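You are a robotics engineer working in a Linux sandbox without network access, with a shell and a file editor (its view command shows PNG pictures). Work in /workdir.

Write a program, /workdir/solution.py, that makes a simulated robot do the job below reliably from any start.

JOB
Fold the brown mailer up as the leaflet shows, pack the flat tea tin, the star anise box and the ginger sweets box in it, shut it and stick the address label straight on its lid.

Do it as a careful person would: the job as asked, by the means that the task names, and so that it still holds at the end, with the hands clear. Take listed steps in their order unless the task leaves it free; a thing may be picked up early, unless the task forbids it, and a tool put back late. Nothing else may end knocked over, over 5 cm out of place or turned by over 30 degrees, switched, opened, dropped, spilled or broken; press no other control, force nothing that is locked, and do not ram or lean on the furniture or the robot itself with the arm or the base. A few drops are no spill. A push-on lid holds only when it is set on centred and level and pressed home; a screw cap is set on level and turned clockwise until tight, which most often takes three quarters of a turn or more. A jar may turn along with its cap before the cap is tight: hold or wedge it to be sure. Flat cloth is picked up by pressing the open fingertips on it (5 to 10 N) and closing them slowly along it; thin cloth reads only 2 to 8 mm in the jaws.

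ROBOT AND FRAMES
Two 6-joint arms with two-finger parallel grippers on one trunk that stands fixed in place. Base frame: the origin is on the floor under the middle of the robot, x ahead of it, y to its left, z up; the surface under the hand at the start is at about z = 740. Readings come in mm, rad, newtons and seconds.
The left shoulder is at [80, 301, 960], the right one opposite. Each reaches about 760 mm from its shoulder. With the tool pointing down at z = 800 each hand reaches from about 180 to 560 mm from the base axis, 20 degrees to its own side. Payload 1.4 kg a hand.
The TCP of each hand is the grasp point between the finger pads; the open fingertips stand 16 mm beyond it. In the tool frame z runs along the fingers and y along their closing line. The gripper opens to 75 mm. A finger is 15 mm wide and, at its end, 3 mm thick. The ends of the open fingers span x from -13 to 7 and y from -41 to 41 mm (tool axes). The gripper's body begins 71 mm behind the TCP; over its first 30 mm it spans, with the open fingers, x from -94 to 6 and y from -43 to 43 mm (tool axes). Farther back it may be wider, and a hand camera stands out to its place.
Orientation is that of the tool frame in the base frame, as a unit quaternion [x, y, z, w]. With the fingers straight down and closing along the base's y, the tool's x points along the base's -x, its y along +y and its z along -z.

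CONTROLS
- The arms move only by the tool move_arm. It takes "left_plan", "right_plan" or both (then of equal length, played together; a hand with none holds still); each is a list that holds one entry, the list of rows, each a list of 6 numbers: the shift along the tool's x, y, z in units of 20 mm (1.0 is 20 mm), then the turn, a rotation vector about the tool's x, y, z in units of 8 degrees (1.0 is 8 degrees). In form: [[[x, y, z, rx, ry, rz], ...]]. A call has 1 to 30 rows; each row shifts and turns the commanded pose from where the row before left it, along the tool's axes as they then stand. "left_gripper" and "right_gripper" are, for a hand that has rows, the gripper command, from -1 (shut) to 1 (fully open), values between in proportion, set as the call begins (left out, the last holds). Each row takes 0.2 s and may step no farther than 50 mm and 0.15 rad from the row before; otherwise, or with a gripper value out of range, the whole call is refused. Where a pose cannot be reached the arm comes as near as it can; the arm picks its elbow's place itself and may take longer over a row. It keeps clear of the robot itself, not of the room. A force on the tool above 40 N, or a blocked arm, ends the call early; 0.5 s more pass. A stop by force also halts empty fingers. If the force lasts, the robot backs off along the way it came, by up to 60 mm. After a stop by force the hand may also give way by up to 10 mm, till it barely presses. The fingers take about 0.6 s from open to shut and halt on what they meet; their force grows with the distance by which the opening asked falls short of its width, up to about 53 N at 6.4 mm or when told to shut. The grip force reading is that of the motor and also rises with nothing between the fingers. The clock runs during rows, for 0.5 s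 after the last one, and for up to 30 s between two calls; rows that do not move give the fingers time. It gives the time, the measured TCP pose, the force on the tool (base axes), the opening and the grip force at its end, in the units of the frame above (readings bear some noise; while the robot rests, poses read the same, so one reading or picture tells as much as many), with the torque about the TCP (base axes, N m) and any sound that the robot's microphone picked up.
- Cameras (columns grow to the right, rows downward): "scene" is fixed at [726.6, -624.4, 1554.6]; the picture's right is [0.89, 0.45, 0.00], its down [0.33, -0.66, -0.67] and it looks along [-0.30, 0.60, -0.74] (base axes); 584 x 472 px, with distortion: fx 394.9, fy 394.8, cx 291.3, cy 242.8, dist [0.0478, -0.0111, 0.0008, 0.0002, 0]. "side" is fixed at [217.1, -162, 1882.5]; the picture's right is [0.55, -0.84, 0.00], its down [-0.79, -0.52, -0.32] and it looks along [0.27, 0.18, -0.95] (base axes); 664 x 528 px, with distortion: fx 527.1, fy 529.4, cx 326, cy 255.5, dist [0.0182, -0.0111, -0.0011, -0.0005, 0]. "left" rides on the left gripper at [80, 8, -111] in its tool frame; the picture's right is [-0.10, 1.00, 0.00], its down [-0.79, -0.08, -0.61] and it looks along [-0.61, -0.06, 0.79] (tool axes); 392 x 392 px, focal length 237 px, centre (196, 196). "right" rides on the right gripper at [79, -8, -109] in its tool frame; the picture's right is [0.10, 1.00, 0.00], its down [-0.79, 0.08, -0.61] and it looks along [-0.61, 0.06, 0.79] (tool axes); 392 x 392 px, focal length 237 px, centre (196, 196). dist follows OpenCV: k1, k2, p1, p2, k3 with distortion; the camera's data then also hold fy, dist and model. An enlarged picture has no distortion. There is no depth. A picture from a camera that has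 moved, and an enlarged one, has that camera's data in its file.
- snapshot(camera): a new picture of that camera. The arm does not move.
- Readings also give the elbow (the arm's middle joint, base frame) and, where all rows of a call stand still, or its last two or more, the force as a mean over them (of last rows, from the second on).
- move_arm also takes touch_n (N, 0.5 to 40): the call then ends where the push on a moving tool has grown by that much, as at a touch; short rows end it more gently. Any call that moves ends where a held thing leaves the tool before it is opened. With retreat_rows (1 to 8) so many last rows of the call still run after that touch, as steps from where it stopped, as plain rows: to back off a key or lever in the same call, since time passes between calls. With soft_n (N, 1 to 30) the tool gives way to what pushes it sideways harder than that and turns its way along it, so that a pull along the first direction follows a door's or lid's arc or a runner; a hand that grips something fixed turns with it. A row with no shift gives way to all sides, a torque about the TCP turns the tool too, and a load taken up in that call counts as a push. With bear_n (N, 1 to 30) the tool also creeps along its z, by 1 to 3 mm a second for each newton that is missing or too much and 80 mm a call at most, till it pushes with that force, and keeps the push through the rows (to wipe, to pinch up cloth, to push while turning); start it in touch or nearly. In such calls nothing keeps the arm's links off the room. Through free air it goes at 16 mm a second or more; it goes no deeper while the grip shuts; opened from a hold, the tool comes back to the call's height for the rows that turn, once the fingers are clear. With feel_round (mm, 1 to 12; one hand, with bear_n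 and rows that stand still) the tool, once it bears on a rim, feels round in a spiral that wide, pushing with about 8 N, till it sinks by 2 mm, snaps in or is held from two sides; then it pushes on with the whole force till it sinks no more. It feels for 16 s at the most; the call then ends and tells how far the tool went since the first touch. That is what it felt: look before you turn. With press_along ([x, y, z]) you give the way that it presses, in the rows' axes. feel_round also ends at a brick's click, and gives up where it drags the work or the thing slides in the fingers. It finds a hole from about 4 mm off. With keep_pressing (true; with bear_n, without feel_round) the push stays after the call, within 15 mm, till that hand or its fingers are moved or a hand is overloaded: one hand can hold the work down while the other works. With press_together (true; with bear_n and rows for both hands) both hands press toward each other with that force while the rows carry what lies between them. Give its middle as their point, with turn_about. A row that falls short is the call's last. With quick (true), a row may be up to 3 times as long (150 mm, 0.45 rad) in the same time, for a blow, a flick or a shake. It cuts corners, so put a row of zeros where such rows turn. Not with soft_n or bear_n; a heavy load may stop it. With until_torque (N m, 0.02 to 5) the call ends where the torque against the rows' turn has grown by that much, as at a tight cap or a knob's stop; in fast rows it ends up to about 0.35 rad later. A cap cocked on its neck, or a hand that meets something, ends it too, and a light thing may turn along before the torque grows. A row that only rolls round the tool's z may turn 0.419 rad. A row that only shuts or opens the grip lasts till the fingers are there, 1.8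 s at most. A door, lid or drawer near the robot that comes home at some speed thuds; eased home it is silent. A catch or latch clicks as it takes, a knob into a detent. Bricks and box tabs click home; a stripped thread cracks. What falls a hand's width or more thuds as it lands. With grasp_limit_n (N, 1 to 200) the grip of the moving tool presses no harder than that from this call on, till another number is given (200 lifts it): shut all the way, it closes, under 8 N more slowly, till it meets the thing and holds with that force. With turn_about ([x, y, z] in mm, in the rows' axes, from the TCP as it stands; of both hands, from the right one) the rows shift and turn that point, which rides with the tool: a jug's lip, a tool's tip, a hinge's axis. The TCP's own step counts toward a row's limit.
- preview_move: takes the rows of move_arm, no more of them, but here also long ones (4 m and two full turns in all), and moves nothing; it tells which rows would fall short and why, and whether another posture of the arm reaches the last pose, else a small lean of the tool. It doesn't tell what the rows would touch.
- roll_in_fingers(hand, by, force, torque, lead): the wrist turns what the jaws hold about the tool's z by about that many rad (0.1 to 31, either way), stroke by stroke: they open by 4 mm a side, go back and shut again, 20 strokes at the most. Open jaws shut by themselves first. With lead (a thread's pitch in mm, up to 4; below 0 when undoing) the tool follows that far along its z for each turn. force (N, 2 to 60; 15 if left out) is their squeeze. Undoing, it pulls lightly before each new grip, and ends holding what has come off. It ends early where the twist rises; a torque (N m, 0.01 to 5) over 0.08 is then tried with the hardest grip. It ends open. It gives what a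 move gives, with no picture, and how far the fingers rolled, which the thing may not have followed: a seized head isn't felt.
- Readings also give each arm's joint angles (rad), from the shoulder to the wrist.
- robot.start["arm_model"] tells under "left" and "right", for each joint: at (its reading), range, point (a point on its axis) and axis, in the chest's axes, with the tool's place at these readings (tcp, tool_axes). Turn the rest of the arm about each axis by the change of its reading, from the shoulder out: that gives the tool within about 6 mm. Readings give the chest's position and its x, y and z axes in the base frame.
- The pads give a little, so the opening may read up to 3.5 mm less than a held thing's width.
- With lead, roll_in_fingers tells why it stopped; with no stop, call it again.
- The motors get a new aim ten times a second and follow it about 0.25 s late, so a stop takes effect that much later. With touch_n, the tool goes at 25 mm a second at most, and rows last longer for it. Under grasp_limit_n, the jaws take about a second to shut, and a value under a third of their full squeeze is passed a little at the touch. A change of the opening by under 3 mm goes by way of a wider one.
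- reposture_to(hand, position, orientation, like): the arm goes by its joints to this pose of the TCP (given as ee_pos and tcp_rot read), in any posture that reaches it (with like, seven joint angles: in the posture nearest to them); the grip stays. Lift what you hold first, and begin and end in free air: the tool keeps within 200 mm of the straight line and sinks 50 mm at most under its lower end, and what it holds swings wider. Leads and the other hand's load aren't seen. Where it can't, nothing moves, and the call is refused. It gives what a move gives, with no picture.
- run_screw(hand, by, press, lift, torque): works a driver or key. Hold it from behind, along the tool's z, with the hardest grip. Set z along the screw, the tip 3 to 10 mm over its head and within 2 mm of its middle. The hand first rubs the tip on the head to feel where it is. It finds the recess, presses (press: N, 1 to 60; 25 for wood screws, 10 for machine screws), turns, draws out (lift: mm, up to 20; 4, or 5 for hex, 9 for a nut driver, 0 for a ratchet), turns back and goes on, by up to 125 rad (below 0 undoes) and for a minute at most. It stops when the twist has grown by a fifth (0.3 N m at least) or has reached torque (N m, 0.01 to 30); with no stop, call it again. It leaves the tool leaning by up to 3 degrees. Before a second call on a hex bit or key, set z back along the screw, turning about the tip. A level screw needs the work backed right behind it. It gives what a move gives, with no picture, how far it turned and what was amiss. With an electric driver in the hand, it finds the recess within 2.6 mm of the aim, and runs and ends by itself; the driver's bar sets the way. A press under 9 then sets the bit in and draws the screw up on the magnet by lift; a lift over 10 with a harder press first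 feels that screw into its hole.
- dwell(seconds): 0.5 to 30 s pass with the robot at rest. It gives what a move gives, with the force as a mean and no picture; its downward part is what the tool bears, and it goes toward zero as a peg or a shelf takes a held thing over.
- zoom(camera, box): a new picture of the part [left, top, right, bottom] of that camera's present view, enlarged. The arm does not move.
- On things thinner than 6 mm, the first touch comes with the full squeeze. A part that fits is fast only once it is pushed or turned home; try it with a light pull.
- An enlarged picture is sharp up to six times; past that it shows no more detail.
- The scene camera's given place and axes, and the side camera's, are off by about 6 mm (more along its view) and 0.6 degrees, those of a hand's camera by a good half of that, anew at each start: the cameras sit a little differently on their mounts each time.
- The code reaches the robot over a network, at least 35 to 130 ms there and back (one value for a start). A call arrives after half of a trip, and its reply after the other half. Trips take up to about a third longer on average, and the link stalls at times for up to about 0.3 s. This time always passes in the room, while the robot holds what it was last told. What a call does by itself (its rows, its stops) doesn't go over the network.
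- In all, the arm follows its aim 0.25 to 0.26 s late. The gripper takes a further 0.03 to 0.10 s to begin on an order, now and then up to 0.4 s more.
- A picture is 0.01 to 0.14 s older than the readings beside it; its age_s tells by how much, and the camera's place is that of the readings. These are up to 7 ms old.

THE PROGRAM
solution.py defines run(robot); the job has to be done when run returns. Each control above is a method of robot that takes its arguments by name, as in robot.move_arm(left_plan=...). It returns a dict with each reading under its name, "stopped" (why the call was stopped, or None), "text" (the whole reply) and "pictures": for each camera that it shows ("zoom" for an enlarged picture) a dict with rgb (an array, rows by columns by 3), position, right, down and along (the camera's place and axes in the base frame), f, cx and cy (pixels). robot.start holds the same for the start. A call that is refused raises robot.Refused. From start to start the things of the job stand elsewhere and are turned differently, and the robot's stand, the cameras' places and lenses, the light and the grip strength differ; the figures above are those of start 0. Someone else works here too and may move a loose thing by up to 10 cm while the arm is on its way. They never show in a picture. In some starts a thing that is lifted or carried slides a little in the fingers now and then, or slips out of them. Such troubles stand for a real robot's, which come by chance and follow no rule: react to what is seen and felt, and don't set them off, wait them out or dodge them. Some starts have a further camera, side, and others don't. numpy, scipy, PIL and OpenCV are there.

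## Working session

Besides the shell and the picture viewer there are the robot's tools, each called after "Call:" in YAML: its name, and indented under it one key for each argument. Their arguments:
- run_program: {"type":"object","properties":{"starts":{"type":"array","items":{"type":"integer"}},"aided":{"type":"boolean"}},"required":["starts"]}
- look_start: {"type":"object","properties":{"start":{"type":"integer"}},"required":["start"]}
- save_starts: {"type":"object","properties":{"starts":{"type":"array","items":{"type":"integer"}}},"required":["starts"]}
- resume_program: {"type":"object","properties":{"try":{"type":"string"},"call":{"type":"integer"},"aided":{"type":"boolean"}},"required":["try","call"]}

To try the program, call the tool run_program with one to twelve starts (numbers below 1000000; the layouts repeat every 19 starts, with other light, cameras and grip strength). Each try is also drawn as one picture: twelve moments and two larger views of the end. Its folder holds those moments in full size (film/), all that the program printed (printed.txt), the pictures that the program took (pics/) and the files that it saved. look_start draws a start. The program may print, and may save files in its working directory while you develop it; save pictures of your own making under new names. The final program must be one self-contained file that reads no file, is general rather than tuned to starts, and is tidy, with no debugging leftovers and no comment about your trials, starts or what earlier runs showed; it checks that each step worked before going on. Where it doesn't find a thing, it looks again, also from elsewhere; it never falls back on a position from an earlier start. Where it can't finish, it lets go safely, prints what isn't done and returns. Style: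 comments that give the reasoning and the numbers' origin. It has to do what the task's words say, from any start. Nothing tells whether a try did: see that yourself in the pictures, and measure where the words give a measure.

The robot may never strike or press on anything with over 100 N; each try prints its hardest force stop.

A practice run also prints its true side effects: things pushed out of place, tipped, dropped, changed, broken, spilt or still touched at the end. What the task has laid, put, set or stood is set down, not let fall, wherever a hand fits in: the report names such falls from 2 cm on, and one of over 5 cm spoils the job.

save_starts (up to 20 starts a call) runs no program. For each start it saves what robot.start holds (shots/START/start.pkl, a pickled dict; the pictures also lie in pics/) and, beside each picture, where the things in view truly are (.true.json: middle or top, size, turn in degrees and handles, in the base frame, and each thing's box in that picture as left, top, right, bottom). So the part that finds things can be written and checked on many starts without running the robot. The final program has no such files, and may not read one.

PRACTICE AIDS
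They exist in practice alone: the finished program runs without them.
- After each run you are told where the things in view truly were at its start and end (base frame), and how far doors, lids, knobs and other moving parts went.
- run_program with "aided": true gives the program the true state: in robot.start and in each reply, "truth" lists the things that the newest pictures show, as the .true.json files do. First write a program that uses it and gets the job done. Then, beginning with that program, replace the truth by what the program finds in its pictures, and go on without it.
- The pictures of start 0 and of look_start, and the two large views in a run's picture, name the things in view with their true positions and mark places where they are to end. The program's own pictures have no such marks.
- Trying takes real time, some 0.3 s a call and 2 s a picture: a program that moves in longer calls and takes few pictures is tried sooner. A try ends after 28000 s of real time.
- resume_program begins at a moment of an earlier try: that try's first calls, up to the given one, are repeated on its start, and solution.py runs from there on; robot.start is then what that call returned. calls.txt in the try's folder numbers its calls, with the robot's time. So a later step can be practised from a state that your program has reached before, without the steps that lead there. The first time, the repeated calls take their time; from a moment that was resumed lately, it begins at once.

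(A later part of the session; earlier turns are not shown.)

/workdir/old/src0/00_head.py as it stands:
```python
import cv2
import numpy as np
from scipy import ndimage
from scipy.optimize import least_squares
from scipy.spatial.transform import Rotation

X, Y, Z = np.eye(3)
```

```bash
cd /workdir; cat src/00_head.py src/45_room.py src/50_rig.py
```

```text
import cv2
import numpy as np
from scipy import ndimage
from scipy.optimize import least_squares
from scipy.spatial import cKDTree
from scipy.spatial.transform import Rotation

X, Y, Z = np.eye(3)


# ---------------------------------------------------------------- keeping clear

def hand_balls():
    """The hand as balls (x, y, z, radius, share of the opening), from the figures given and pictures of it."""
    balls = []
    # A finger is a wedge of 15 degrees whose one edge runs straight while the other flares toward -x.
    for z, back in ((13.5, -3), (8, -8), (2, -13), (-6, -19), (-16, -27), (-28, -37), (-41, -52), (-54, -80)):
        r = max(2.5, 1.25 + 0.15 * (16 - z))
        for x in np.linspace(7 - r, back, int(np.ceil((7 - r - back) / (2.2 * r))) + 1):
            balls += [(x, s * (1.25 + 0.15 * (16 - z)), z, r, s / 2) for s in (1, -1)]
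    balls += [(x, y, -80, 15, 0) for x in (-8, -32, -56, -80) for y in (-29, 0, 29)]
    balls += [(-44, 0, z, 32, 0) for z in (-112, -140, -166)] + [(-80, 0, -108, 18, 0)]
    balls += [(x, 0, -111, 12, 0) for x in (0, 20, 40, 60)] + [(80, 0, -111, 24, 0)]
    return np.array(balls)


HAND_BALLS = hand_balls()
# So many balls come first that make up the fingers' ends, which may touch the work.
FINGER_ENDS = int((HAND_BALLS[:, 2] > -20).sum())
# The clearance that each ball would like: little at the fingertips, whose place is known best.
ELBOW_ROOM = np.r_[np.minimum(4 + 0.2 * (16 - HAND_BALLS[:, 2]), 20), [25] * 12]
# The skin of the shut fingers' ends.
FINGER_SKIN = np.array([(x, y, 16 - s) for s in np.arange(0, 40, 2.0) for x in np.linspace(-3 - 0.84 * s, 7, 3 + int(s / 10))
                        for y in (-2.6 - 0.27 * s, 2.6 + 0.27 * s)])


def arm_balls(side, T, opening):
    """Middles and radii of balls that cover the whole arm with its tool at T (one pose or many)."""
    _, p, axes = linkage(side, joints_for(side, T)[0])
    local = HAND_BALLS[:, :3] + np.outer(HAND_BALLS[:, 4] * opening, Y)
    hand = local @ np.swapaxes(T[..., :3, :3], -1, -2) + T[..., None, :3, 3]
    p, lean = np.moveaxis(p, -2, 0), axes[..., 4, :]
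    wrist = [p[4] + 62 * lean, (p[3] + p[4]) / 2 + 40 * lean]
    links = [p[k] + t * (p[k + 1] - p[k]) for k in (1, 2) for t in (0.2, 0.4, 0.6, 0.8, 1.0)]
    return np.concatenate([hand, np.stack(wrist + links, -2)], -2), np.r_[HAND_BALLS[:, 3], [40] * 12]


class Prism:
    """An obstacle: a convex outline in the frame T, between two heights."""

    def __init__(self, T, outline, low, high):
        self.frame, self.half = T @ pose((0, 0, (low + high) / 2)), (high - low) / 2
        self.outline = cv2.convexHull(np.array(outline, np.float32))[:, 0]
        edges = np.roll(self.outline, -1, 0) - self.outline
        self.normals = edges[:, ::-1] * (1, -1) / np.linalg.norm(edges, axis=1, keepdims=True)
        self.offsets = np.sum(self.normals * self.outline, 1)

    def distance(self, points):
        local = apply(inverse(self.frame), points.reshape(-1, 3)).T
        aside, above = (self.normals @ local[:2] - self.offsets[:, None]).max(0), abs(local[2]) - self.half
        outside = np.sqrt(np.maximum(aside, 0) ** 2 + np.maximum(above, 0) ** 2)
        return (outside + np.minimum(np.maximum(aside, above), 0)).reshape(points.shape[:-1])


class Balls:
    """An arm as an obstacle to the other one."""

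    def __init__(self, middles, radii):
        self.groups = [(cKDTree(middles[radii == r]), r) for r in np.unique(radii[radii > 11.9])]
        self.groups += [(cKDTree(middles[(radii > low) & (radii <= high)]), high - 1) for low, high in ((0, 5), (5, 11.9))]
        self.all = cKDTree(middles)

    def distance(self, points):
        distance = np.full(points.shape[:-1], 80.0)
        near = self.all.query(points, distance_upper_bound=120, eps=0.2)[0] < 120
        distance[near] = np.min([tree.query(points[near])[0] - r for tree, r in self.groups], 0)
        return distance


def block(T, low, high):
    return Prism(T, [(x, y) for x in (low[0], high[0]) for y in (low[1], high[1])], low[2], high[2])


def panel_prisms(place, angles):
    return {name: Prism(place @ move, PANELS[name][3], 0, CARD) for name, move in folded(angles).items()}


def clearance(side, T, opening, obstacles):
    middles, radii = arm_balls(side, T, opening)
    return np.min([(o.distance(middles) - radii).min(-1) for o in obstacles.values()], 0)


def strain(arm, poses, opening, obstacles, touching=()):
    """A cost for each pose: 0 with room all round, about 1 for each thing that it grazes, and far more for a clash."""
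    room = arm.joints(poses)[1]
    cost = np.where(room < 0, 1e4, 1.5 * np.maximum(1 - room / 22, 0) ** 2 + np.maximum(8 - room, 0) ** 2)
    middles, radii = arm_balls(arm.side, poses[room >= 0], opening)
    for name, obstacle in obstacles.items():
        clear = obstacle.distance(middles) - radii
        clear[:, :FINGER_ENDS] += 99 * (name in touching)
        near = np.clip(1 - clear / ELBOW_ROOM, 0, 1) ** 2
        cost[room >= 0] += 2 * near[:, FINGER_ENDS:].max(1) + near[:, :FINGER_ENDS].max(1) + np.maximum(-clear, 0).sum(1)
    return cost


def stances():
    """Orientations of a hand about 14 degrees apart that point level or down, and the neighbours of each."""
    axes = [spin(2, a) @ spin(1, np.radians(90 + dip)) @ spin(2, np.radians(np.arange(0, 360, 15)))
            for dip in (90, 78, 66, 54, 43, 32, 21, 10)
            for a in np.linspace(0, 2 * np.pi, int(26 * np.cos(np.radians(dip))) + 1, endpoint=False)]
    axes = np.concatenate(axes)
    apart, neighbours = cKDTree(axes.reshape(-1, 9)).query(axes.reshape(-1, 9), 24)
    return axes, neighbours, np.degrees(apart / np.sqrt(2))


STANCES, NEIGHBOURS, APART = stances()

# The table, the slab that carries the arms and the mast on it, with the room that the robot keeps round them.
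FURNITURE = {"table": block(np.eye(4), (-500, -2000, 0), (2000, 2000, TABLE_Z)),
             "slab": block(np.eye(4), (-70, -430, 810), (182, 430, 870)),
             "mast": block(np.eye(4), (-100, -60, 0), (40, 60, 1700))}


# ---------------------------------------------------------------- moving

class Trouble(Exception):
    """A step did not come off."""


SIDES = ("left", "right")
OTHER = {"left": "right", "right": "left"}


def hand(tip, pointing, edge, opening=0.0, finger=0):
    """The tool pose with the fingertips (or finger +1 or -1 alone) at tip, and the fingers' straight edge toward edge."""
    z = unit(pointing)
    x = unit(edge - z * np.dot(edge, z))
    axes = np.c_[x, np.cross(z, x), z]
    return pose(np.asarray(tip, float) - axes @ (TIP + finger * opening / 2 * Y), axes)


class Rig:
    """Both arms, moved in true poses."""

    def __init__(self, robot):
        self.robot = robot
        self.arms = {side: Arm(side, robot.start) for side in SIDES}
        self.random = np.random.default_rng(0)
        self.heard = ""
        self.holding, self.farthest = {}, {}
        # What is known of the room: the mailer's place and crease angles, and the other things as obstacles.
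        self.place, self.angles, self.things, self.goods = None, {}, {}, {}

    def obstacles(self, side, place=None, angles=None):
        other = self.arms[OTHER[side]]
        found = {**FURNITURE, **self.things, "arm": Balls(*arm_balls(other.side, other.pose, other.opening))}
        if self.place is not None:
            found.update(panel_prisms(self.place if place is None else place, angles or self.angles))
        return found

    def call(self, control, **arguments):
        reply = getattr(self.robot, control)(**arguments)
        for arm in self.arms.values():
            arm.take(reply)
        self.heard += reply["text"]
        return reply

    def move(self, paths, step=20.0, swing=7.0, openings=None, **options):
        """Take each hand in paths through its true poses, all in step. Tells whether they ran to the end."""
        paths = {side: [self.arms[side].goal] + list(path) for side, path in paths.items()}
        aims = {side: [] for side in paths}
        for k in range(1, max(map(len, paths.values()))):
            legs = {side: (path[min(k, len(path)) - 1], path[min(k, len(path) - 1)]) for side, path in paths.items()}
            n = int(np.ceil(max(max(np.divide(gap(*leg), (step, swing))) for leg in legs.values()) + 1e-6))
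            for side, leg in legs.items():
                aims[side] += [self.arms[side].read_of(blend(*leg, (i + 1) / n)) for i in range(n)]
        for first in range(0, len(aims[side]), 30):
            arguments = dict(options)
            for side in paths:
                poses = [self.arms[side].aim] + aims[side][first:first + 30]
                steps = [inverse(A) @ B for A, B in zip(poses, poses[1:])]
                arguments[side + "_plan"] = [[np.r_[D[:3, 3] / 20, np.degrees(rotvec(D)) / 8].tolist() for D in steps]]
                if side in (openings or {}):
                    arguments[side + "_gripper"] = float(np.clip(openings[side] / 37.5 - 1, -1, 1))
            reply = self.call("move_arm", **arguments)
            cut_short = bool(reply["stopped"]) or "out of reach" in reply["text"]
            for side in paths:
                self.arms[side].aim = self.arms[side].read if cut_short else aims[side][first:first + 30][-1]
            if reply["stopped"] and len(paths) == 1:
                # A stop also makes the other hand's measured pose its commanded one, so its hold has to be renewed.
                other = self.arms[OTHER[side]]
                goal, other.aim = other.goal, other.read
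                if other.side in self.holding and "limit" not in reply["stopped"]:
                    self.go(other.side, goal)
            if cut_short:
                return False
        return True

    def go(self, side, *poses, opening=None, **options):
        return self.move({side: poses}, openings=None if opening is None else {side: opening}, **options)

    def set_opening(self, side, opening, **options):
        self.go(side, self.arms[side].goal, opening=opening, **options)

    def hand_view(self, side):
        arm = self.arms[side]
        view = View(self.robot.snapshot(camera=side)["pictures"][side])
        if arm.mount is None:
            arm.mount = inverse(arm.read) @ view.given
        view.camera = arm.camera()
        return view

    def route(self, side, start, end, opening, margin=12.0):
        """Tool poses that lead from start to end clear of all obstacles; None if none is found.

        It tries the straight way in joint angles, then grows a tree from either end (RRT-connect).
        """
        arm, obstacles = self.arms[side], self.obstacles(side)
        base = arm.base(arm.terms)

        def tool(q):
            return base @ linkage(side, q)[0]

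        ends = [joints_for(side, inverse(base) @ T)[0] for T in (start, end)]
        low = np.minimum.reduce([JOINT_LOW + 0.07 + [0, 0, 0.45, 0, 0, 0], *ends])
        high = np.maximum.reduce([JOINT_HIGH - 0.07, *ends])
        # About how far the hand goes for one rad of each joint.
        lever = np.array([400, 400, 350, 230, 170, 90])
        # An end may lie nearer to things than the margin; the way has to draw clear from there.
        at_ends = np.minimum(clearance(side, tool(np.array(ends)), opening, obstacles), margin) - 0.5

        def free(a, b):
            q = np.linspace(a, b, int(np.linalg.norm((b - a) * lever) / 8) + 2)
            needed = (at_ends + 0.12 * np.linalg.norm((q[:, None] - ends) * lever, axis=2)).min(1)
            return (clearance(side, tool(q), opening, obstacles) >= np.minimum(needed, margin)).all()

        way = ends if free(*ends) else None
        trees = [([q], [None]) for q in ends]
        for k in range(2500):
            if way:
                break
            middle = ends[0] + self.random.uniform() * (ends[1] - ends[0])
            sample = np.clip(middle + self.random.normal(0, [.25, .3, .35, .45, .45, .5]) - [0, .2, 0, 0, 0, 0], low, high)
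            nodes, parents = trees[k % 2]
            near = int(np.argmin(np.linalg.norm((np.array(nodes) - sample) * lever, axis=1)))
            stride = self.random.uniform(20, 140) / np.linalg.norm((sample - nodes[near]) * lever)
            q = nodes[near] + (sample - nodes[near]) * min(1.0, stride)
            if not free(nodes[near], q):
                continue
            nodes.append(q)
            parents.append(near)
            far = int(np.argmin(np.linalg.norm((np.array(trees[1 - k % 2][0]) - q) * lever, axis=1)))
            if free(q, trees[1 - k % 2][0][far]):
                halves = []
                for (nodes, parents), i in zip(trees, (far, -1) if k % 2 else (-1, far)):
                    halves.append([])
                    while i is not None:
                        halves[-1].append(nodes[i])
                        i = parents[i]
                way = halves[0][::-1] + halves[1]
        if not way:
            return None

        def spaced(way):
            return [way[0]] + [q for a, b in zip(way, way[1:])
                               for q in np.linspace(a, b, int(np.linalg.norm((b - a) * lever) / 32) + 2)[1:]]

        for _ in range(2 * (len(way) > 2)):
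            dense, way = spaced(way)[::-1], [way[-1]]
            while len(dense) > 1:
                reach = next((i for i in range(len(dense) - 1, 1, -1) if free(dense[0], dense[i])), 1)
                way.append(dense[reach])
                dense = dense[reach:]
        return [tool(q) for q in spaced(way)[1:]]

    def travel(self, side, end, opening=None, margin=12.0):
        arm = self.arms[side]
        if arm.joints(end)[1] < 0:
            raise Trouble(f"the {side} hand can't reach {end[:3, 3].round()}")
        way = self.route(side, arm.goal, end, max(arm.opening, opening or 0), margin)
        if way is None or not self.go(side, *way, opening=opening, step=42.0, swing=8.2):
            raise Trouble(f"the {side} hand found no way to {end[:3, 3].round()}")
        if gap(arm.read, arm.aim)[0] > 12:
            note("resync", side)
            arm.aim = arm.read
            self.go(side, end)

    def calibrate(self, side, count=12):
        """Learn the arm's errors from pictures of the flat blank, taken in postures that differ as much as may be."""
        arm, place = self.arms[side], self.place
        view = self.hand_view(side)
        edge = apply(place, BLANK_EDGE[0])
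        steep = STANCES[STANCES[:, 2, 2] < -0.3]
        poses = pose(self.random.uniform((-220, -220, 45), (220, 220, 160), (20000, 3)) + place[:3, 3],
                     self.random.choice(steep, 20000))

        def shows_blank(T):
            # The lower half of the picture is filled by the gripper.
            pixels = view.project(edge, T @ arm.mount)
            pixels = pixels[(abs(pixels - (196, 105)) < (180, 92)).all(1)]
            return len(pixels) >= 130 and np.linalg.eigvalsh(np.cov(pixels.T))[0] >= 42 ** 2

        poses = np.array([T for T in poses[joints_for(side, poses)[1] > 8] if shows_blank(T)]).reshape(-1, 4, 4)
        stations = poses[clearance(side, poses, 75, self.obstacles(side)) > 28][:200]
        if len(stations) < count:
            raise Trouble(f"the {side} hand can't get a view of the blank")
        postures = joints_for(side, stations)[0] * [2.5, 1.5, 1, 1, 1.5, 1]
        chosen = [int(np.argmax(stations[:, 2, 3]))]
        while len(chosen) < count + 6:
            chosen.append(int(np.argmax(np.linalg.norm(postures[:, None] - postures[chosen], axis=2).min(1))))
        order, rest = chosen[:1], chosen[1:count]
        while rest:
            order.append(min(rest, key=lambda i: abs(postures[i] - postures[order[-1]]).max()))
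            rest.remove(order[-1])
        for i in order + chosen[count:]:
            if len(arm.sightings) >= count:
                break
            way = self.route(side, arm.goal, stations[i], 75, margin=25)
            if way is None or not self.go(side, *way, way[-1], opening=75, step=42.0, swing=8.2):
                continue
            view = self.hand_view(side)
            reaches = (30, 20, 10, 5, 3, 2) if len(arm.sightings) < 3 else (12, 6, 3, 2)
            fit = camera_from_blank(view, inverse(place) @ view.camera, reaches)
            if fit:
                arm.learn(place @ fit[0], fit[1])
        if len(arm.sightings) < count - 4:
            raise Trouble(f"the {side} hand's camera can't make out the blank")


PARKED = {side: hand((215, s * 440, 930), toward(s * 10, -75), -toward(s * 10)) for side, s in (("left", 1), ("right", -1))}
```

```bash
cd /workdir; cat src/60_hands.py src/65_goods.py exp/dev.py exp/a.py
```

```text
# ---------------------------------------------------------------- what the hands do to the card

def springs_back_to(angle):
    """Where a crease comes to rest after it was held at this angle for CREEP seconds; its first 12 degrees are elastic."""
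    return 0.66 * (angle - 12)


CREEP = 8.0
OUTER, INNER = -1, 1


def touch_poses(frame, panel, spot, face, gap=0.0):
    """For each stance, the pose at which the shut fingers touch one face of a panel, their tips over spot.

    Where the fingers cross the panel's edge and touch with their side, the tips stand off the face; that costs.
    """
    prism = Prism(np.eye(4), PANELS[panel][3], 0, CARD)
    skin = (FINGER_SKIN - TIP) @ np.swapaxes(frame[:3, :3].T @ STANCES, 1, 2)
    over = ((skin[..., :2] + spot) @ prism.normals.T - prism.offsets).max(2) < 0
    heights = np.where(over, -face * skin[..., 2], -9)
    stand_off, contact = heights.max(1), skin[np.arange(len(skin)), heights.argmax(1)]
    tips = apply(frame, (*spot, CARD / 2) + np.outer(face * (CARD / 2 + stand_off + gap), Z))
    sunk = np.maximum(TABLE_Z - tips[:, 2] - (STANCES[:, 2] @ (FINGER_SKIN - TIP).T).min(1), 0)
    cost = (stand_off / 16) ** 2 + np.sum((contact[:, :2] / 45) ** 2, 1) + (sunk / 2) ** 2
    return pose(tips + np.outer(sunk, Z) - STANCES @ TIP, STANCES), cost


def drawn_back(T, distance):
    """Along the middle of the fingers' taper, so that they stay within the room they took up."""
    return T @ pose(distance * unit((-0.36, 0, -1)))


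def cheapest_way(costs):
    """One stance for each station, such that their costs and the turning between them are least."""
    total, came_from = costs[0], []
    for cost in costs[1:]:
        ways = total[NEIGHBOURS] + 0.12 * (APART > 0) + (APART / 40) ** 2
        came_from.append(NEIGHBOURS[np.arange(len(total)), ways.argmin(1)])
        total = ways.min(1) + cost
    way = [int(total.argmin())]
    for links in came_from[::-1]:
        way.append(links[way[-1]])
    return way[::-1]


class Hands(Rig):
    def checked(self, side, costs, what):
        note("plan", side, what, np.round(costs, 1))
        if max(costs) > 12:
            raise Trouble(f"the {side} hand has no room to {what}")

    def press_pose(self, side, panel, spots, states=(), lean=35.0):
        """Where to press a panel on the table, leaning away from the other hand and clear of the mailer in all states."""
        frame = self.place @ folded(self.angles)[panel]
        poses, cost = map(np.concatenate, zip(*[touch_poses(frame, panel, spot, INNER) for spot in spots]))
        wish = toward(-100 if side == "right" else 100, 90 - lean)
        cost += 6 * (1 - poses[:, :3, :3] @ unit((-0.36, 0, -1)) @ wish)
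        worst = np.zeros(len(cost))
        for k, state in enumerate([(self.place, self.angles), *states[::-2]]):
            keep = np.argsort(cost + worst)[:500 if k > 1 else 2500]
            poses, cost = poses[keep], cost[keep]
            worst = np.maximum(worst[keep], strain(self.arms[side], poses, 0, self.obstacles(side, *state), (panel, "table")))
        best = np.argmin(cost + worst)
        self.checked(side, [(cost + worst)[best]], f"hold the {panel} down")
        return poses[best]

    def hold(self, side, panel, spots, states=(), force=15.0, lean=35.0):
        self.let_go(side)
        T = self.press_pose(side, panel, spots, states, lean)
        self.travel(side, self.clear_of(side, T), opening=0)
        self.go(side, pose(4 * Z) @ T, T, pressing(side, T, -force * Z), step=7, swing=3)
        self.holding[side] = 0, [0 * Z, 4 * Z, (self.clear_of(side, T) - T)[:3, 3]]

    def let_go(self, side):
        """Undo a hold, which is noted as the opening that frees it and the shifts that lead away from it."""
        if side in self.holding:
            T, (opening, shifts) = self.arms[side].pose, self.holding.pop(side)
            if opening:
                self.go(side, T, opening=opening, grasp_limit_n=200)
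            self.go(side, *pose(shifts) @ T, step=14)

    def park(self, *sides):
        for side in sides:
            self.let_go(side)
            self.travel(side, PARKED[side])

    def stroke(self, side, spots, states, face=OUTER, start=None):
        """A pose for each state (place, angles) at which the shut fingers touch the card at that state's spot."""
        stations = []
        for k, (spot, (place, angles)) in enumerate(zip(spots, states)):
            panel = panel_at(spot)
            poses, cost = touch_poses(place @ folded(angles)[panel], panel, spot, face, gap=0 if k else 3.0)
            cost[cost < 9] += strain(self.arms[side], poses[cost < 9], 0, self.obstacles(side, place, angles), (panel, "table"))
            cost[cost >= 9] *= 1.5
            stations.append((poses, cost))
        if start is not None:
            stations[0] = np.tile(start, (len(STANCES), 1, 1)), 30 * np.sum((STANCES - start[:3, :3]) ** 2, (1, 2))
        way = cheapest_way([cost for _, cost in stations])
        path = [poses[i] for (poses, _), i in zip(stations, way)]
        note("path", path, side, states, [cost[i] for (_, cost), i in zip(stations, way)])
        self.checked(side, [cost[i] for (_, cost), i in zip(stations, way)], f"fold the {panel}")
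        return path

    def approach(self, side, T):
        self.travel(side, self.clear_of(side, T), opening=0)
        self.go(side, T, step=8)

    def clear_of(self, side, T):
        return next((A for A in (drawn_back(T, d) for d in (25, 18, 12, 6)) if self.arms[side].joints(A)[1] > 2), T)

    def sweep(self, side, spots, states, push, back_to=0, face=OUTER, wait=CREEP, start=None):
        """Push the card through its states, wait, and ease it back to the state back_to.

        The last of the spots holds for all further states; push is the force needed at first and at the end.
        """
        spots = spots + spots[-1:] * len(states)
        path = self.stroke(side, spots, states, face, start)
        if start is None:
            self.approach(side, path[0])
        note("under", side)
        aims = [pressing(side, T, -face * force * (place @ folded(angles)[panel_at(spot)])[:3, 2])
                for T, spot, (place, angles), force in zip(path, spots, states, np.linspace(*push, len(path)))]
        self.go(side, *aims[1:], step=10, swing=5)
        note("swept", side)
        if wait:
            self.call("dwell", seconds=wait)
        self.go(side, *path[back_to:][::-1], self.clear_of(side, path[back_to]), step=16)

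    def pry_wing(self, side, s, overtravel):
        """Lift a wing off the table by the friction of one fingertip against its cut edge, till the crease takes a set."""
        def path(skew, dip, finger, press):
            pointing = toward(90 + s * 90 + skew, -dip)
            edge = finger * np.cross(pointing, Z)
            arc = [(8, 76), (-0.4, 70)] + [(a, 60.3 - press * (1 - a / 110)) for a in range(0, 46, 5)]
            return [self.place @ hand((s * (81.4 + r * np.cos(np.radians(a))), 197, 1 + r * np.sin(np.radians(a))),
                                      pointing, edge, 24, finger) for a, r in arc]

        obstacles = self.obstacles(side)
        choices = [(skew, dip, finger) for skew in range(-30, 31, 6) for dip in (30, 35, 40) for finger in (1, -1)]
        costs = [strain(self.arms[side], np.array(path(*c, overtravel))[::2], 24, obstacles, obstacles).max()
                 + (c[0] / 22) ** 2 + ((c[1] - 33) / 9) ** 2 for c in choices]
        self.checked(side, [min(costs)], "lift a wing")
        note("pry", choices[int(np.argmin(costs))])
        way = path(*choices[int(np.argmin(costs))], overtravel)
        self.travel(side, way[0], opening=24)
        self.go(side, way[1], way[2], step=4)
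        note("push", side)
        self.go(side, *way[3:], *6 * way[-1:], step=6)
        note("up", side)
        self.go(side, way[-1] @ pose(-35 * Z), step=12)
        axes = way[0][:3, :3]
        return [pose(apply(self.place, (s * x, 197, z)) - axes @ TIP, axes) for x, z in ((160, 15), (152, 2.2), (132, 2.2))]

    def drag(self, goal):
        """One stroke of sliding the flat blank to a place, under the fingertips of both hands."""
        poses = {}
        for side, s in (("left", 1), ("right", -1)):
            wish = apply(inverse(blend(self.place, goal, 0.5)), (430, goal[1, 3] + s * 125, TABLE_Z))[:2]
            _, panel, spot = min((np.linalg.norm(spot - wish), name, tuple(spot)) for name, spot in PRESS_SPOTS)
            self.hold(side, panel, [spot], force=9, lean=20)
            poses[side] = self.arms[side].pose
        steps = [blend(self.place, goal, t) @ inverse(self.place) for t in np.linspace(0.1, 1, 10)]
        ends = {side: [pose(apply(D @ T, TIP) - apply(T, TIP)) @ T for D in steps] for side, T in poses.items()}
        self.move({side: [pressing(side, T, -9 * Z) for T in ends[side]] for side in SIDES}, step=12)
        # The soft wrists trail behind: make up for that, then take the side load off again.
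        for _ in range(3):
            lags = {side: (apply(ends[side][-1], TIP) - apply(arm.pose, TIP)) * (1, 1, 0) for side, arm in self.arms.items()}
            note("lag", lags)
            if max(map(np.linalg.norm, lags.values())) > 3:
                self.move({side: [pose(lags[side]) @ arm.goal] for side, arm in self.arms.items()}, step=6)
        self.move({side: [pressing(side, arm.pose, -9 * Z)] for side, arm in self.arms.items()})
        for side in SIDES:
            self.let_go(side)


PRESS_SPOTS = [(name, np.array([x, y], float)) for name, panel in PANELS.items()
               for x in range(-225, 226, 15) for y in range(-120, 300, 15)
               if cv2.pointPolygonTest(np.array(panel[3], np.float32), (x, y), True) > 16]


# ---------------------------------------------------------------- the goods

GOODS = {"star anise box": np.array([46.0, 75.0, 16.0]), "ginger sweets box": np.array([48.0, 80.0, 16.0]),
         "flat tea tin": np.array([52.0, 85.0, 17.0])}

# The fingers' taper keeps them from the side walls, so the two boxes lie side by side and the tin goes across them.
PACKED = {"ginger sweets box": (29, 0, CARD), "star anise box": (-30, 0, CARD), "flat tea tin": (0, 0, CARD + 16)}


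def good_prism(name, T):
    """A good's frame lies under the middle of its base, with y along its length."""
    return block(T, GOODS[name] * (-0.5, -0.5, 0), GOODS[name] * (0.5, 0.5, 1))


def good_grasp(tilt, cant=0.0, along=0.0):
    """Across the width, leaning by tilt toward the camera's side, the lowest fingertip corner 2.5 mm over the base."""
    height = 2.5 + 5 * abs(np.sin(np.radians(tilt))) + 33 * abs(np.sin(np.radians(cant)))
    return pose((0, along, height)) @ turn(Y, cant) @ hand((0, 0, 0), toward(90, tilt - 90), -Y)


class Packer(Hands):
    def transfer(self, name, goals, rise):
        """Take a good to whichever of these poses suits the left arm best, coming down on it from rise mm above."""
        side, width = "left", GOODS[name][0]
        arm = self.arms[side]
        obstacles = self.obstacles(side)
        obstacles.pop(name)
        choices = [(tilt, cant, end) for tilt in (-15, 0, 15, 27, 33, 45) for cant in (0, -5, 5) for end in (0, 180)]
        grasps = np.array([turn(Z, end) @ good_grasp(tilt, cant) for tilt, cant, end in choices])
        goals = np.array([goal @ turn(Z, end) for goal in goals for end in (0, 180)])
        costs = (strain(arm, self.goods[name] @ grasps, width + 18, obstacles, ["table"]) + [abs(c[1]) / 3 for c in choices]
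                 + [strain(arm, goal @ grasps, width + 6, obstacles, ["table", "floor"]) for goal in goals])
        self.checked(side, [costs.min()], "take the " + name)
        i, j = np.unravel_index(costs.argmin(), costs.shape)
        note("grasp", choices[j])
        T, there = self.goods[name] @ grasps[j], goals[i] @ grasps[j]
        self.travel(side, pose(35 * Z) @ T, opening=width + 18)
        self.go(side, T, step=10)
        self.set_opening(side, 0, grasp_limit_n=25)
        note("gripped", side)
        self.things.pop(name)
        self.go(side, pose(45 * Z) @ T, step=12)
        self.travel(side, pose(rise * Z) @ there, margin=30)
        self.go(side, pose(10 * Z) @ there, pose(4 * Z) @ there, pose(-Z) @ there, step=14)
        self.set_opening(side, width + 7, grasp_limit_n=200)
        note("set", side)
        self.go(side, pose(rise * Z) @ there)
        self.goods[name] = goals[i]
        self.things[name] = good_prism(name, goals[i])

    def set_aside(self, name, spots):
        self.transfer(name, [level_pose(*spot, TABLE_Z, heading(spot - ARM_BASE["left"][:2]) + 90) for spot in spots], 45)

    def pack(self, name):
        self.transfer(name, [self.place @ pose(PACKED[name])], 100 - PACKED[name][2])

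# ======== development harness
import pickle,time,os,glob,io,itertools
np.set_printoptions(suppress=True,precision=1,linewidth=200)
NAMES={'front wall':'front','back wall':'back','lid':'lid','tuck flap':'flap'}
for s_ in('left','right'): NAMES.update({s_+' outer wall':s_+' wall',s_+' wall top':s_+' rim',s_+' inner wall':s_+' liner',s_+' lid wing':s_+' wing',s_+' front ear':s_+' front ear',s_+' back ear':s_+' back ear'})
DRY=False; RIG=None; QUIET=set(); PEEK=set(); ANG={}
class Spy:
    """logs calls; keeps the last truth"""
    def __init__(s,robot): s._r=robot; s.start=robot.start; s.Refused=robot.Refused; s.last=robot.start; s.n=0; s.t=robot.start.get('time',0); s.hook=None
    def __getattr__(s,name):
        def f(**kw):
            if s.hook: s.hook()
            r=getattr(s._r,name)(**kw); s.n+=1
            if 'time' in r:
                s.last=r; s.t=r['time']; ANG.update(truth(RIG)[1])
                ex=[l for l in r['text'].split('\n') if l and not l.startswith(('left_','right_','chest','time','stops so far')) and 'joints allow' not in l]
                if ex: print(f'  #{s.n}',' | '.join(ex).replace(' (the readings are from after the stop); the commanded pose is now the measured one','')[:200])
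            return r
        return f
def truth(rig):
    ang={};B=None
    for t in rig.robot.last.get('truth',[]):
        if t['name']=='brown mailer': B=t
        elif t['name'][13:] in NAMES: ang[NAMES[t['name'][13:]]]=t['now']
    return B,ang
def thing(rig,name): return next((t for t in rig.robot.last.get('truth',[]) if name in t['name']),None)
def true_place(rig):
    t,ang=truth(rig); F=folded(ang)
    P=[(np.zeros(2),t['centre'][:2])]
    for u in rig.robot.last['truth']:
        n=NAMES.get(u['name'][13:])
        if n:
            p=PANELS[n][0]; ok=True
            while p!='floor': ok&=p in ang; p=PANELS[p][0]
            if ok: P.append((apply(F[n],(*PANELS[n][1],1.4))[:2]+(apply(F[n],[0,{'ear':94.3*(-1 if 'front' in n else 1),'ing':184.3}.get(n[-3:],0),0])-apply(F[n],[0,0,0]))[:2],u['pivot'][:2]))
    a=np.array([p[0] for p in P]);b=np.array([p[1] for p in P])
    r=least_squares(lambda x:np.r_[(apply(level_pose(x[0],x[1],0,x[2]),np.c_[a,0*a[:,0]])[:,:2]-b).ravel(),wrap(x[2]-t['yaw'])],[*t['centre'][:2],t['yaw']])
    return level_pose(r.x[0],r.x[1],740,r.x[2])
def short(n): return ''.join(w[0].upper() for w in n.split()[:-1])+n.split()[-1]
def fmt(v): return ','.join('%.0f'%x for x in v)
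TOLD={}
def tell(rig,label='',side=None,full=False):
    if DRY: return
    t,ang=truth(rig); s=f'#{rig.robot.n} {label}:'
    if t:
        b=f" box {fmt(t['centre'])} y{t['yaw']:.0f}"+(f" tilt{t['tilt']}" if t['tilt'] else '')
        if full or b.replace('742','741')!=TOLD.get('box'): s+=b
        TOLD['box']=b.replace('742','741')
    for n,a in sorted(ANG.items()):
        if abs(a-(0 if full else TOLD.get(n,0)))>=1: s+=f' {short(n)}={a:.0f}'; TOLD[n]=a
    for h in ([side] if isinstance(side,str) else side or []):
        a=rig.arms[h]; B=inverse(rig.place)
        s+=f' |{h[0]} tip {fmt(apply(B@a.pose,TIP))} err {fmt(apply(B@a.pose,TIP)-apply(B@a.goal,TIP))} F {fmt(B[:3,:3]@a.force)}'+(f' op {a.opening}' if a.opening else '')
    print(s)
def stance(T):
    z=T[:3,2]; hd=heading(z); dip=np.degrees(np.arcsin(-z[2])); A=aimed((0,0,0),hd,dip)
    return '%.0f/%.0f/%.0f'%(hd,dip,np.degrees(np.arctan2(T[:3,0]@A[:3,1],T[:3,0]@A[:3,0])))
def note(label,*a):
    if label in PEEK and not DRY: peek(RIG)
    if label in QUIET: return
    if label=='path': print('   ',' '.join(k for k,_ in itertools.groupby(map(stance,a[0]))),*([] if max(a[3])<3 else ['WHY',why(a[1],a[0][np.argmax(a[3])],RIG.obstacles(a[1],*a[2][np.argmax(a[3])]),*a[4:])]))
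    elif label=='plan':
        if max(a[2])>1.5: print('   ',a[0][0],a[1],'cost max %.1f at %d, mean %.1f'%(max(a[2]),np.argmax(a[2]),np.mean(a[2])))
    elif len(a)==1 and isinstance(a[0],(str,tuple)) and (a[0] in SIDES or a[0]==SIDES): tell(RIG,label,a[0])
    else: print('   ',label,*a)
def zoom_at(rig,name,P,rad):
    v=rig.fixed[name]; u=v.project(P); w=v.K[0,0]*rad/np.linalg.norm(P-v.camera[:3,3]); H,W=v.shape
    return rig.robot.zoom(camera=name,box=[float(np.clip(x,0,m)) for x,m in zip([u[0]-w*1.24,u[1]-w,u[0]+w*1.24,u[1]+w],[W,H,W,H])])
def peek(rig,p=(0,20,70),rad=200,cams=('scene',)):
    for c in cams: zoom_at(rig,c,apply(rig.place,p),rad)
def key(r): return '%.1f_%s_%s'%(r['time'],'_'.join('%.0f'%x for x in r['left_ee_pos']),'_'.join('%.0f'%x for x in r['right_ee_pos']))
def freeze(o):
    if isinstance(o,dict): return {k:freeze(v) for k,v in o.items()}
    if isinstance(o,(list,tuple)): return type(o)(map(freeze,o))
    if type(o).__name__ in('Arm','View','Prism'): return {'__c':type(o).__name__,**freeze({k:v for k,v in o.__dict__.items() if k!='rgb'})}
    return o
def thaw(o):
    if isinstance(o,dict):
        d={k:thaw(v) for k,v in o.items()}
        if '__c' not in d: return d
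        c=globals()[d.pop('__c')]; x=c.__new__(c); x.__dict__.update(d); return x
    if isinstance(o,(list,tuple)): return type(o)(map(thaw,o))
    return o
def begin(robot,cls):
    global RIG
    spy=Spy(robot); RIG=rig=cls(spy); rig.resumed=False
    if robot.start.get('time',1)>0:
        r=robot.start; want=np.r_[r['time']*3,r['left_ee_pos'],r['right_ee_pos']]
        fs=glob.glob('/workdir/state/%d.*.pkl'%(r['time']-.45))+glob.glob('/workdir/state/%d.*.pkl'%(r['time']+.45))
        fs=sorted(fs or glob.glob('/workdir/state/*.pkl'),key=os.path.getmtime)[::-1]
        d=[np.abs(np.array([float(x) for x in os.path.basename(f)[:-4].split('_')])*[3,1,1,1,1,1,1]-want).max() for f in fs]
        n,st=pickle.load(open(fs[int(np.argmin(d))],'rb')); spy.n=n
        if min(d)>1: print('resumed at call',n,'time',r['time'],'mismatch %.1f'%min(d))
        st=thaw(st); ANG.update(st.pop('ANG')); TOLD.update(ANG); st.pop('last_reply'); rig.__dict__.update(st); rig.resumed=True
    done=set()
    def hook(force=False):
        k=key(spy.last)
        if DRY or spy.last is robot.start or (k in done and not force): return
        done.add(k)
        st=freeze({k:v for k,v in rig.__dict__.items() if k not in('robot','heard')})
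        st['last_reply']={k:v for k,v in spy.last.items() if k!='text'}; st['ANG']=ANG; pickle.dump((spy.n,st),open(f'/workdir/state/{k}.pkl','wb'))
    spy.hook=hook
    return rig
def mark(rig,label='mark'):
    rig.call('dwell',seconds=0.5); rig.robot.hook(); tell(rig,'== '+label+' t=%.0f'%rig.robot.t,full=label=='end')
def aimed(tip,hd,dip,roll=0): return hand(tip,toward(hd,-dip),toward(hd,90-dip))@turn(Z,roll,TIP)
class Aided:
    def look(self,expected={}):
        self.angles={**self.angles,**expected}
        if not DRY: self.angles.update(truth(self)[1]); self.place=true_place(self); tell(self,'look'); self.true_things()
    def true_things(self):
        self.things['leaflet']=block(np.eye(4),(660,-600,740),(900,-170,1010))
        for t in self.robot.last['truth']:
            if t['name']=='address label': self.things.setdefault('feeder',block(level_pose(*t['centre'][:2],740,t['yaw']),(-60,-45,0),(60,100,78)))
            if t['name'].endswith(('box','tin')): self.goods[t['name']]=T=level_pose(*t['centre'][:2],t['foot_top_z'][0],t['yaw']); self.things[t['name']]=good_prism(t['name'],T)
    def aided_start(rig):
        rig.fixed={}
        for c in('scene','side'):
            if c in rig.robot.start['pictures']: v=View(rig.robot.start['pictures'][c]); v.shape=v.rgb.shape[:2]; rig.fixed[c]=v
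        rig.look(); rig.park('right','left')
        for h in SIDES: rig.calibrate(h); rig.travel(h,PARKED[h],opening=0)
def why(side,T,obstacles,opening=0):
    m,r=arm_balls(side,T,opening); s=f'{stance(T)} room {joints_for(side,T)[1]:.0f}'
    for n,o in obstacles.items():
        c=o.distance(m)-r; i=np.argmin(np.where(c<0,c,c/ELBOW_ROOM))
        if c[i]<0.5*ELBOW_ROOM[i]: s+=f' | {n} {c[i]:.0f}@'+(fmt(HAND_BALLS[i,[0,2]]) if i<len(HAND_BALLS) else f'arm{i-len(HAND_BALLS)}')
    return s
class J(Aided,Closer): pass
def lab(rig,s,pic=True):
    t=thing(rig,'address label'); a=rig.arms['right']
    print('#%d'%rig.robot.n,s,t and [t[k] for k in('centre','yaw','tilt','foot_top_z')],'tip',fmt(apply(a.pose,TIP)),'F',fmt(a.force),a.opening)
    if pic: zoom_at(rig,'scene',apply(a.pose,TIP)+(25,0,-10),85)
def run(robot):
    rig=begin(robot,J); rig.look(); side='right'; arm=rig.arms[side]
    rig.park('left')
    t=thing(rig,'address label'); L=level_pose(*t['centre'],t['yaw']); rig.things['feeder']=block(L,(-55,-20,-75),(55,93,-1))
    tau=40
    G=pose((0,-33,0))@turn(X,-tau)@hand((0,0,0),toward(90+15),-X); rig.G=G
    rig.travel(side,L@pose((0,-25,0))@G,opening=22,margin=25)
    rig.go(side,L@G,step=8); lab(rig,'at')
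    rig.set_opening(side,0); lab(rig,'shut')
    for d in (10,25,45,70):
        rig.go(side,L@pose((0,d*d/250,d))@G,step=6); lab(rig,'up')
    rig.call('dwell',seconds=2); lab(rig,'wait'); zoom_at(rig,'side',apply(arm.pose,TIP)+(25,0,-10),100); rig.hand_view(side)
    mark(rig,'end')
```

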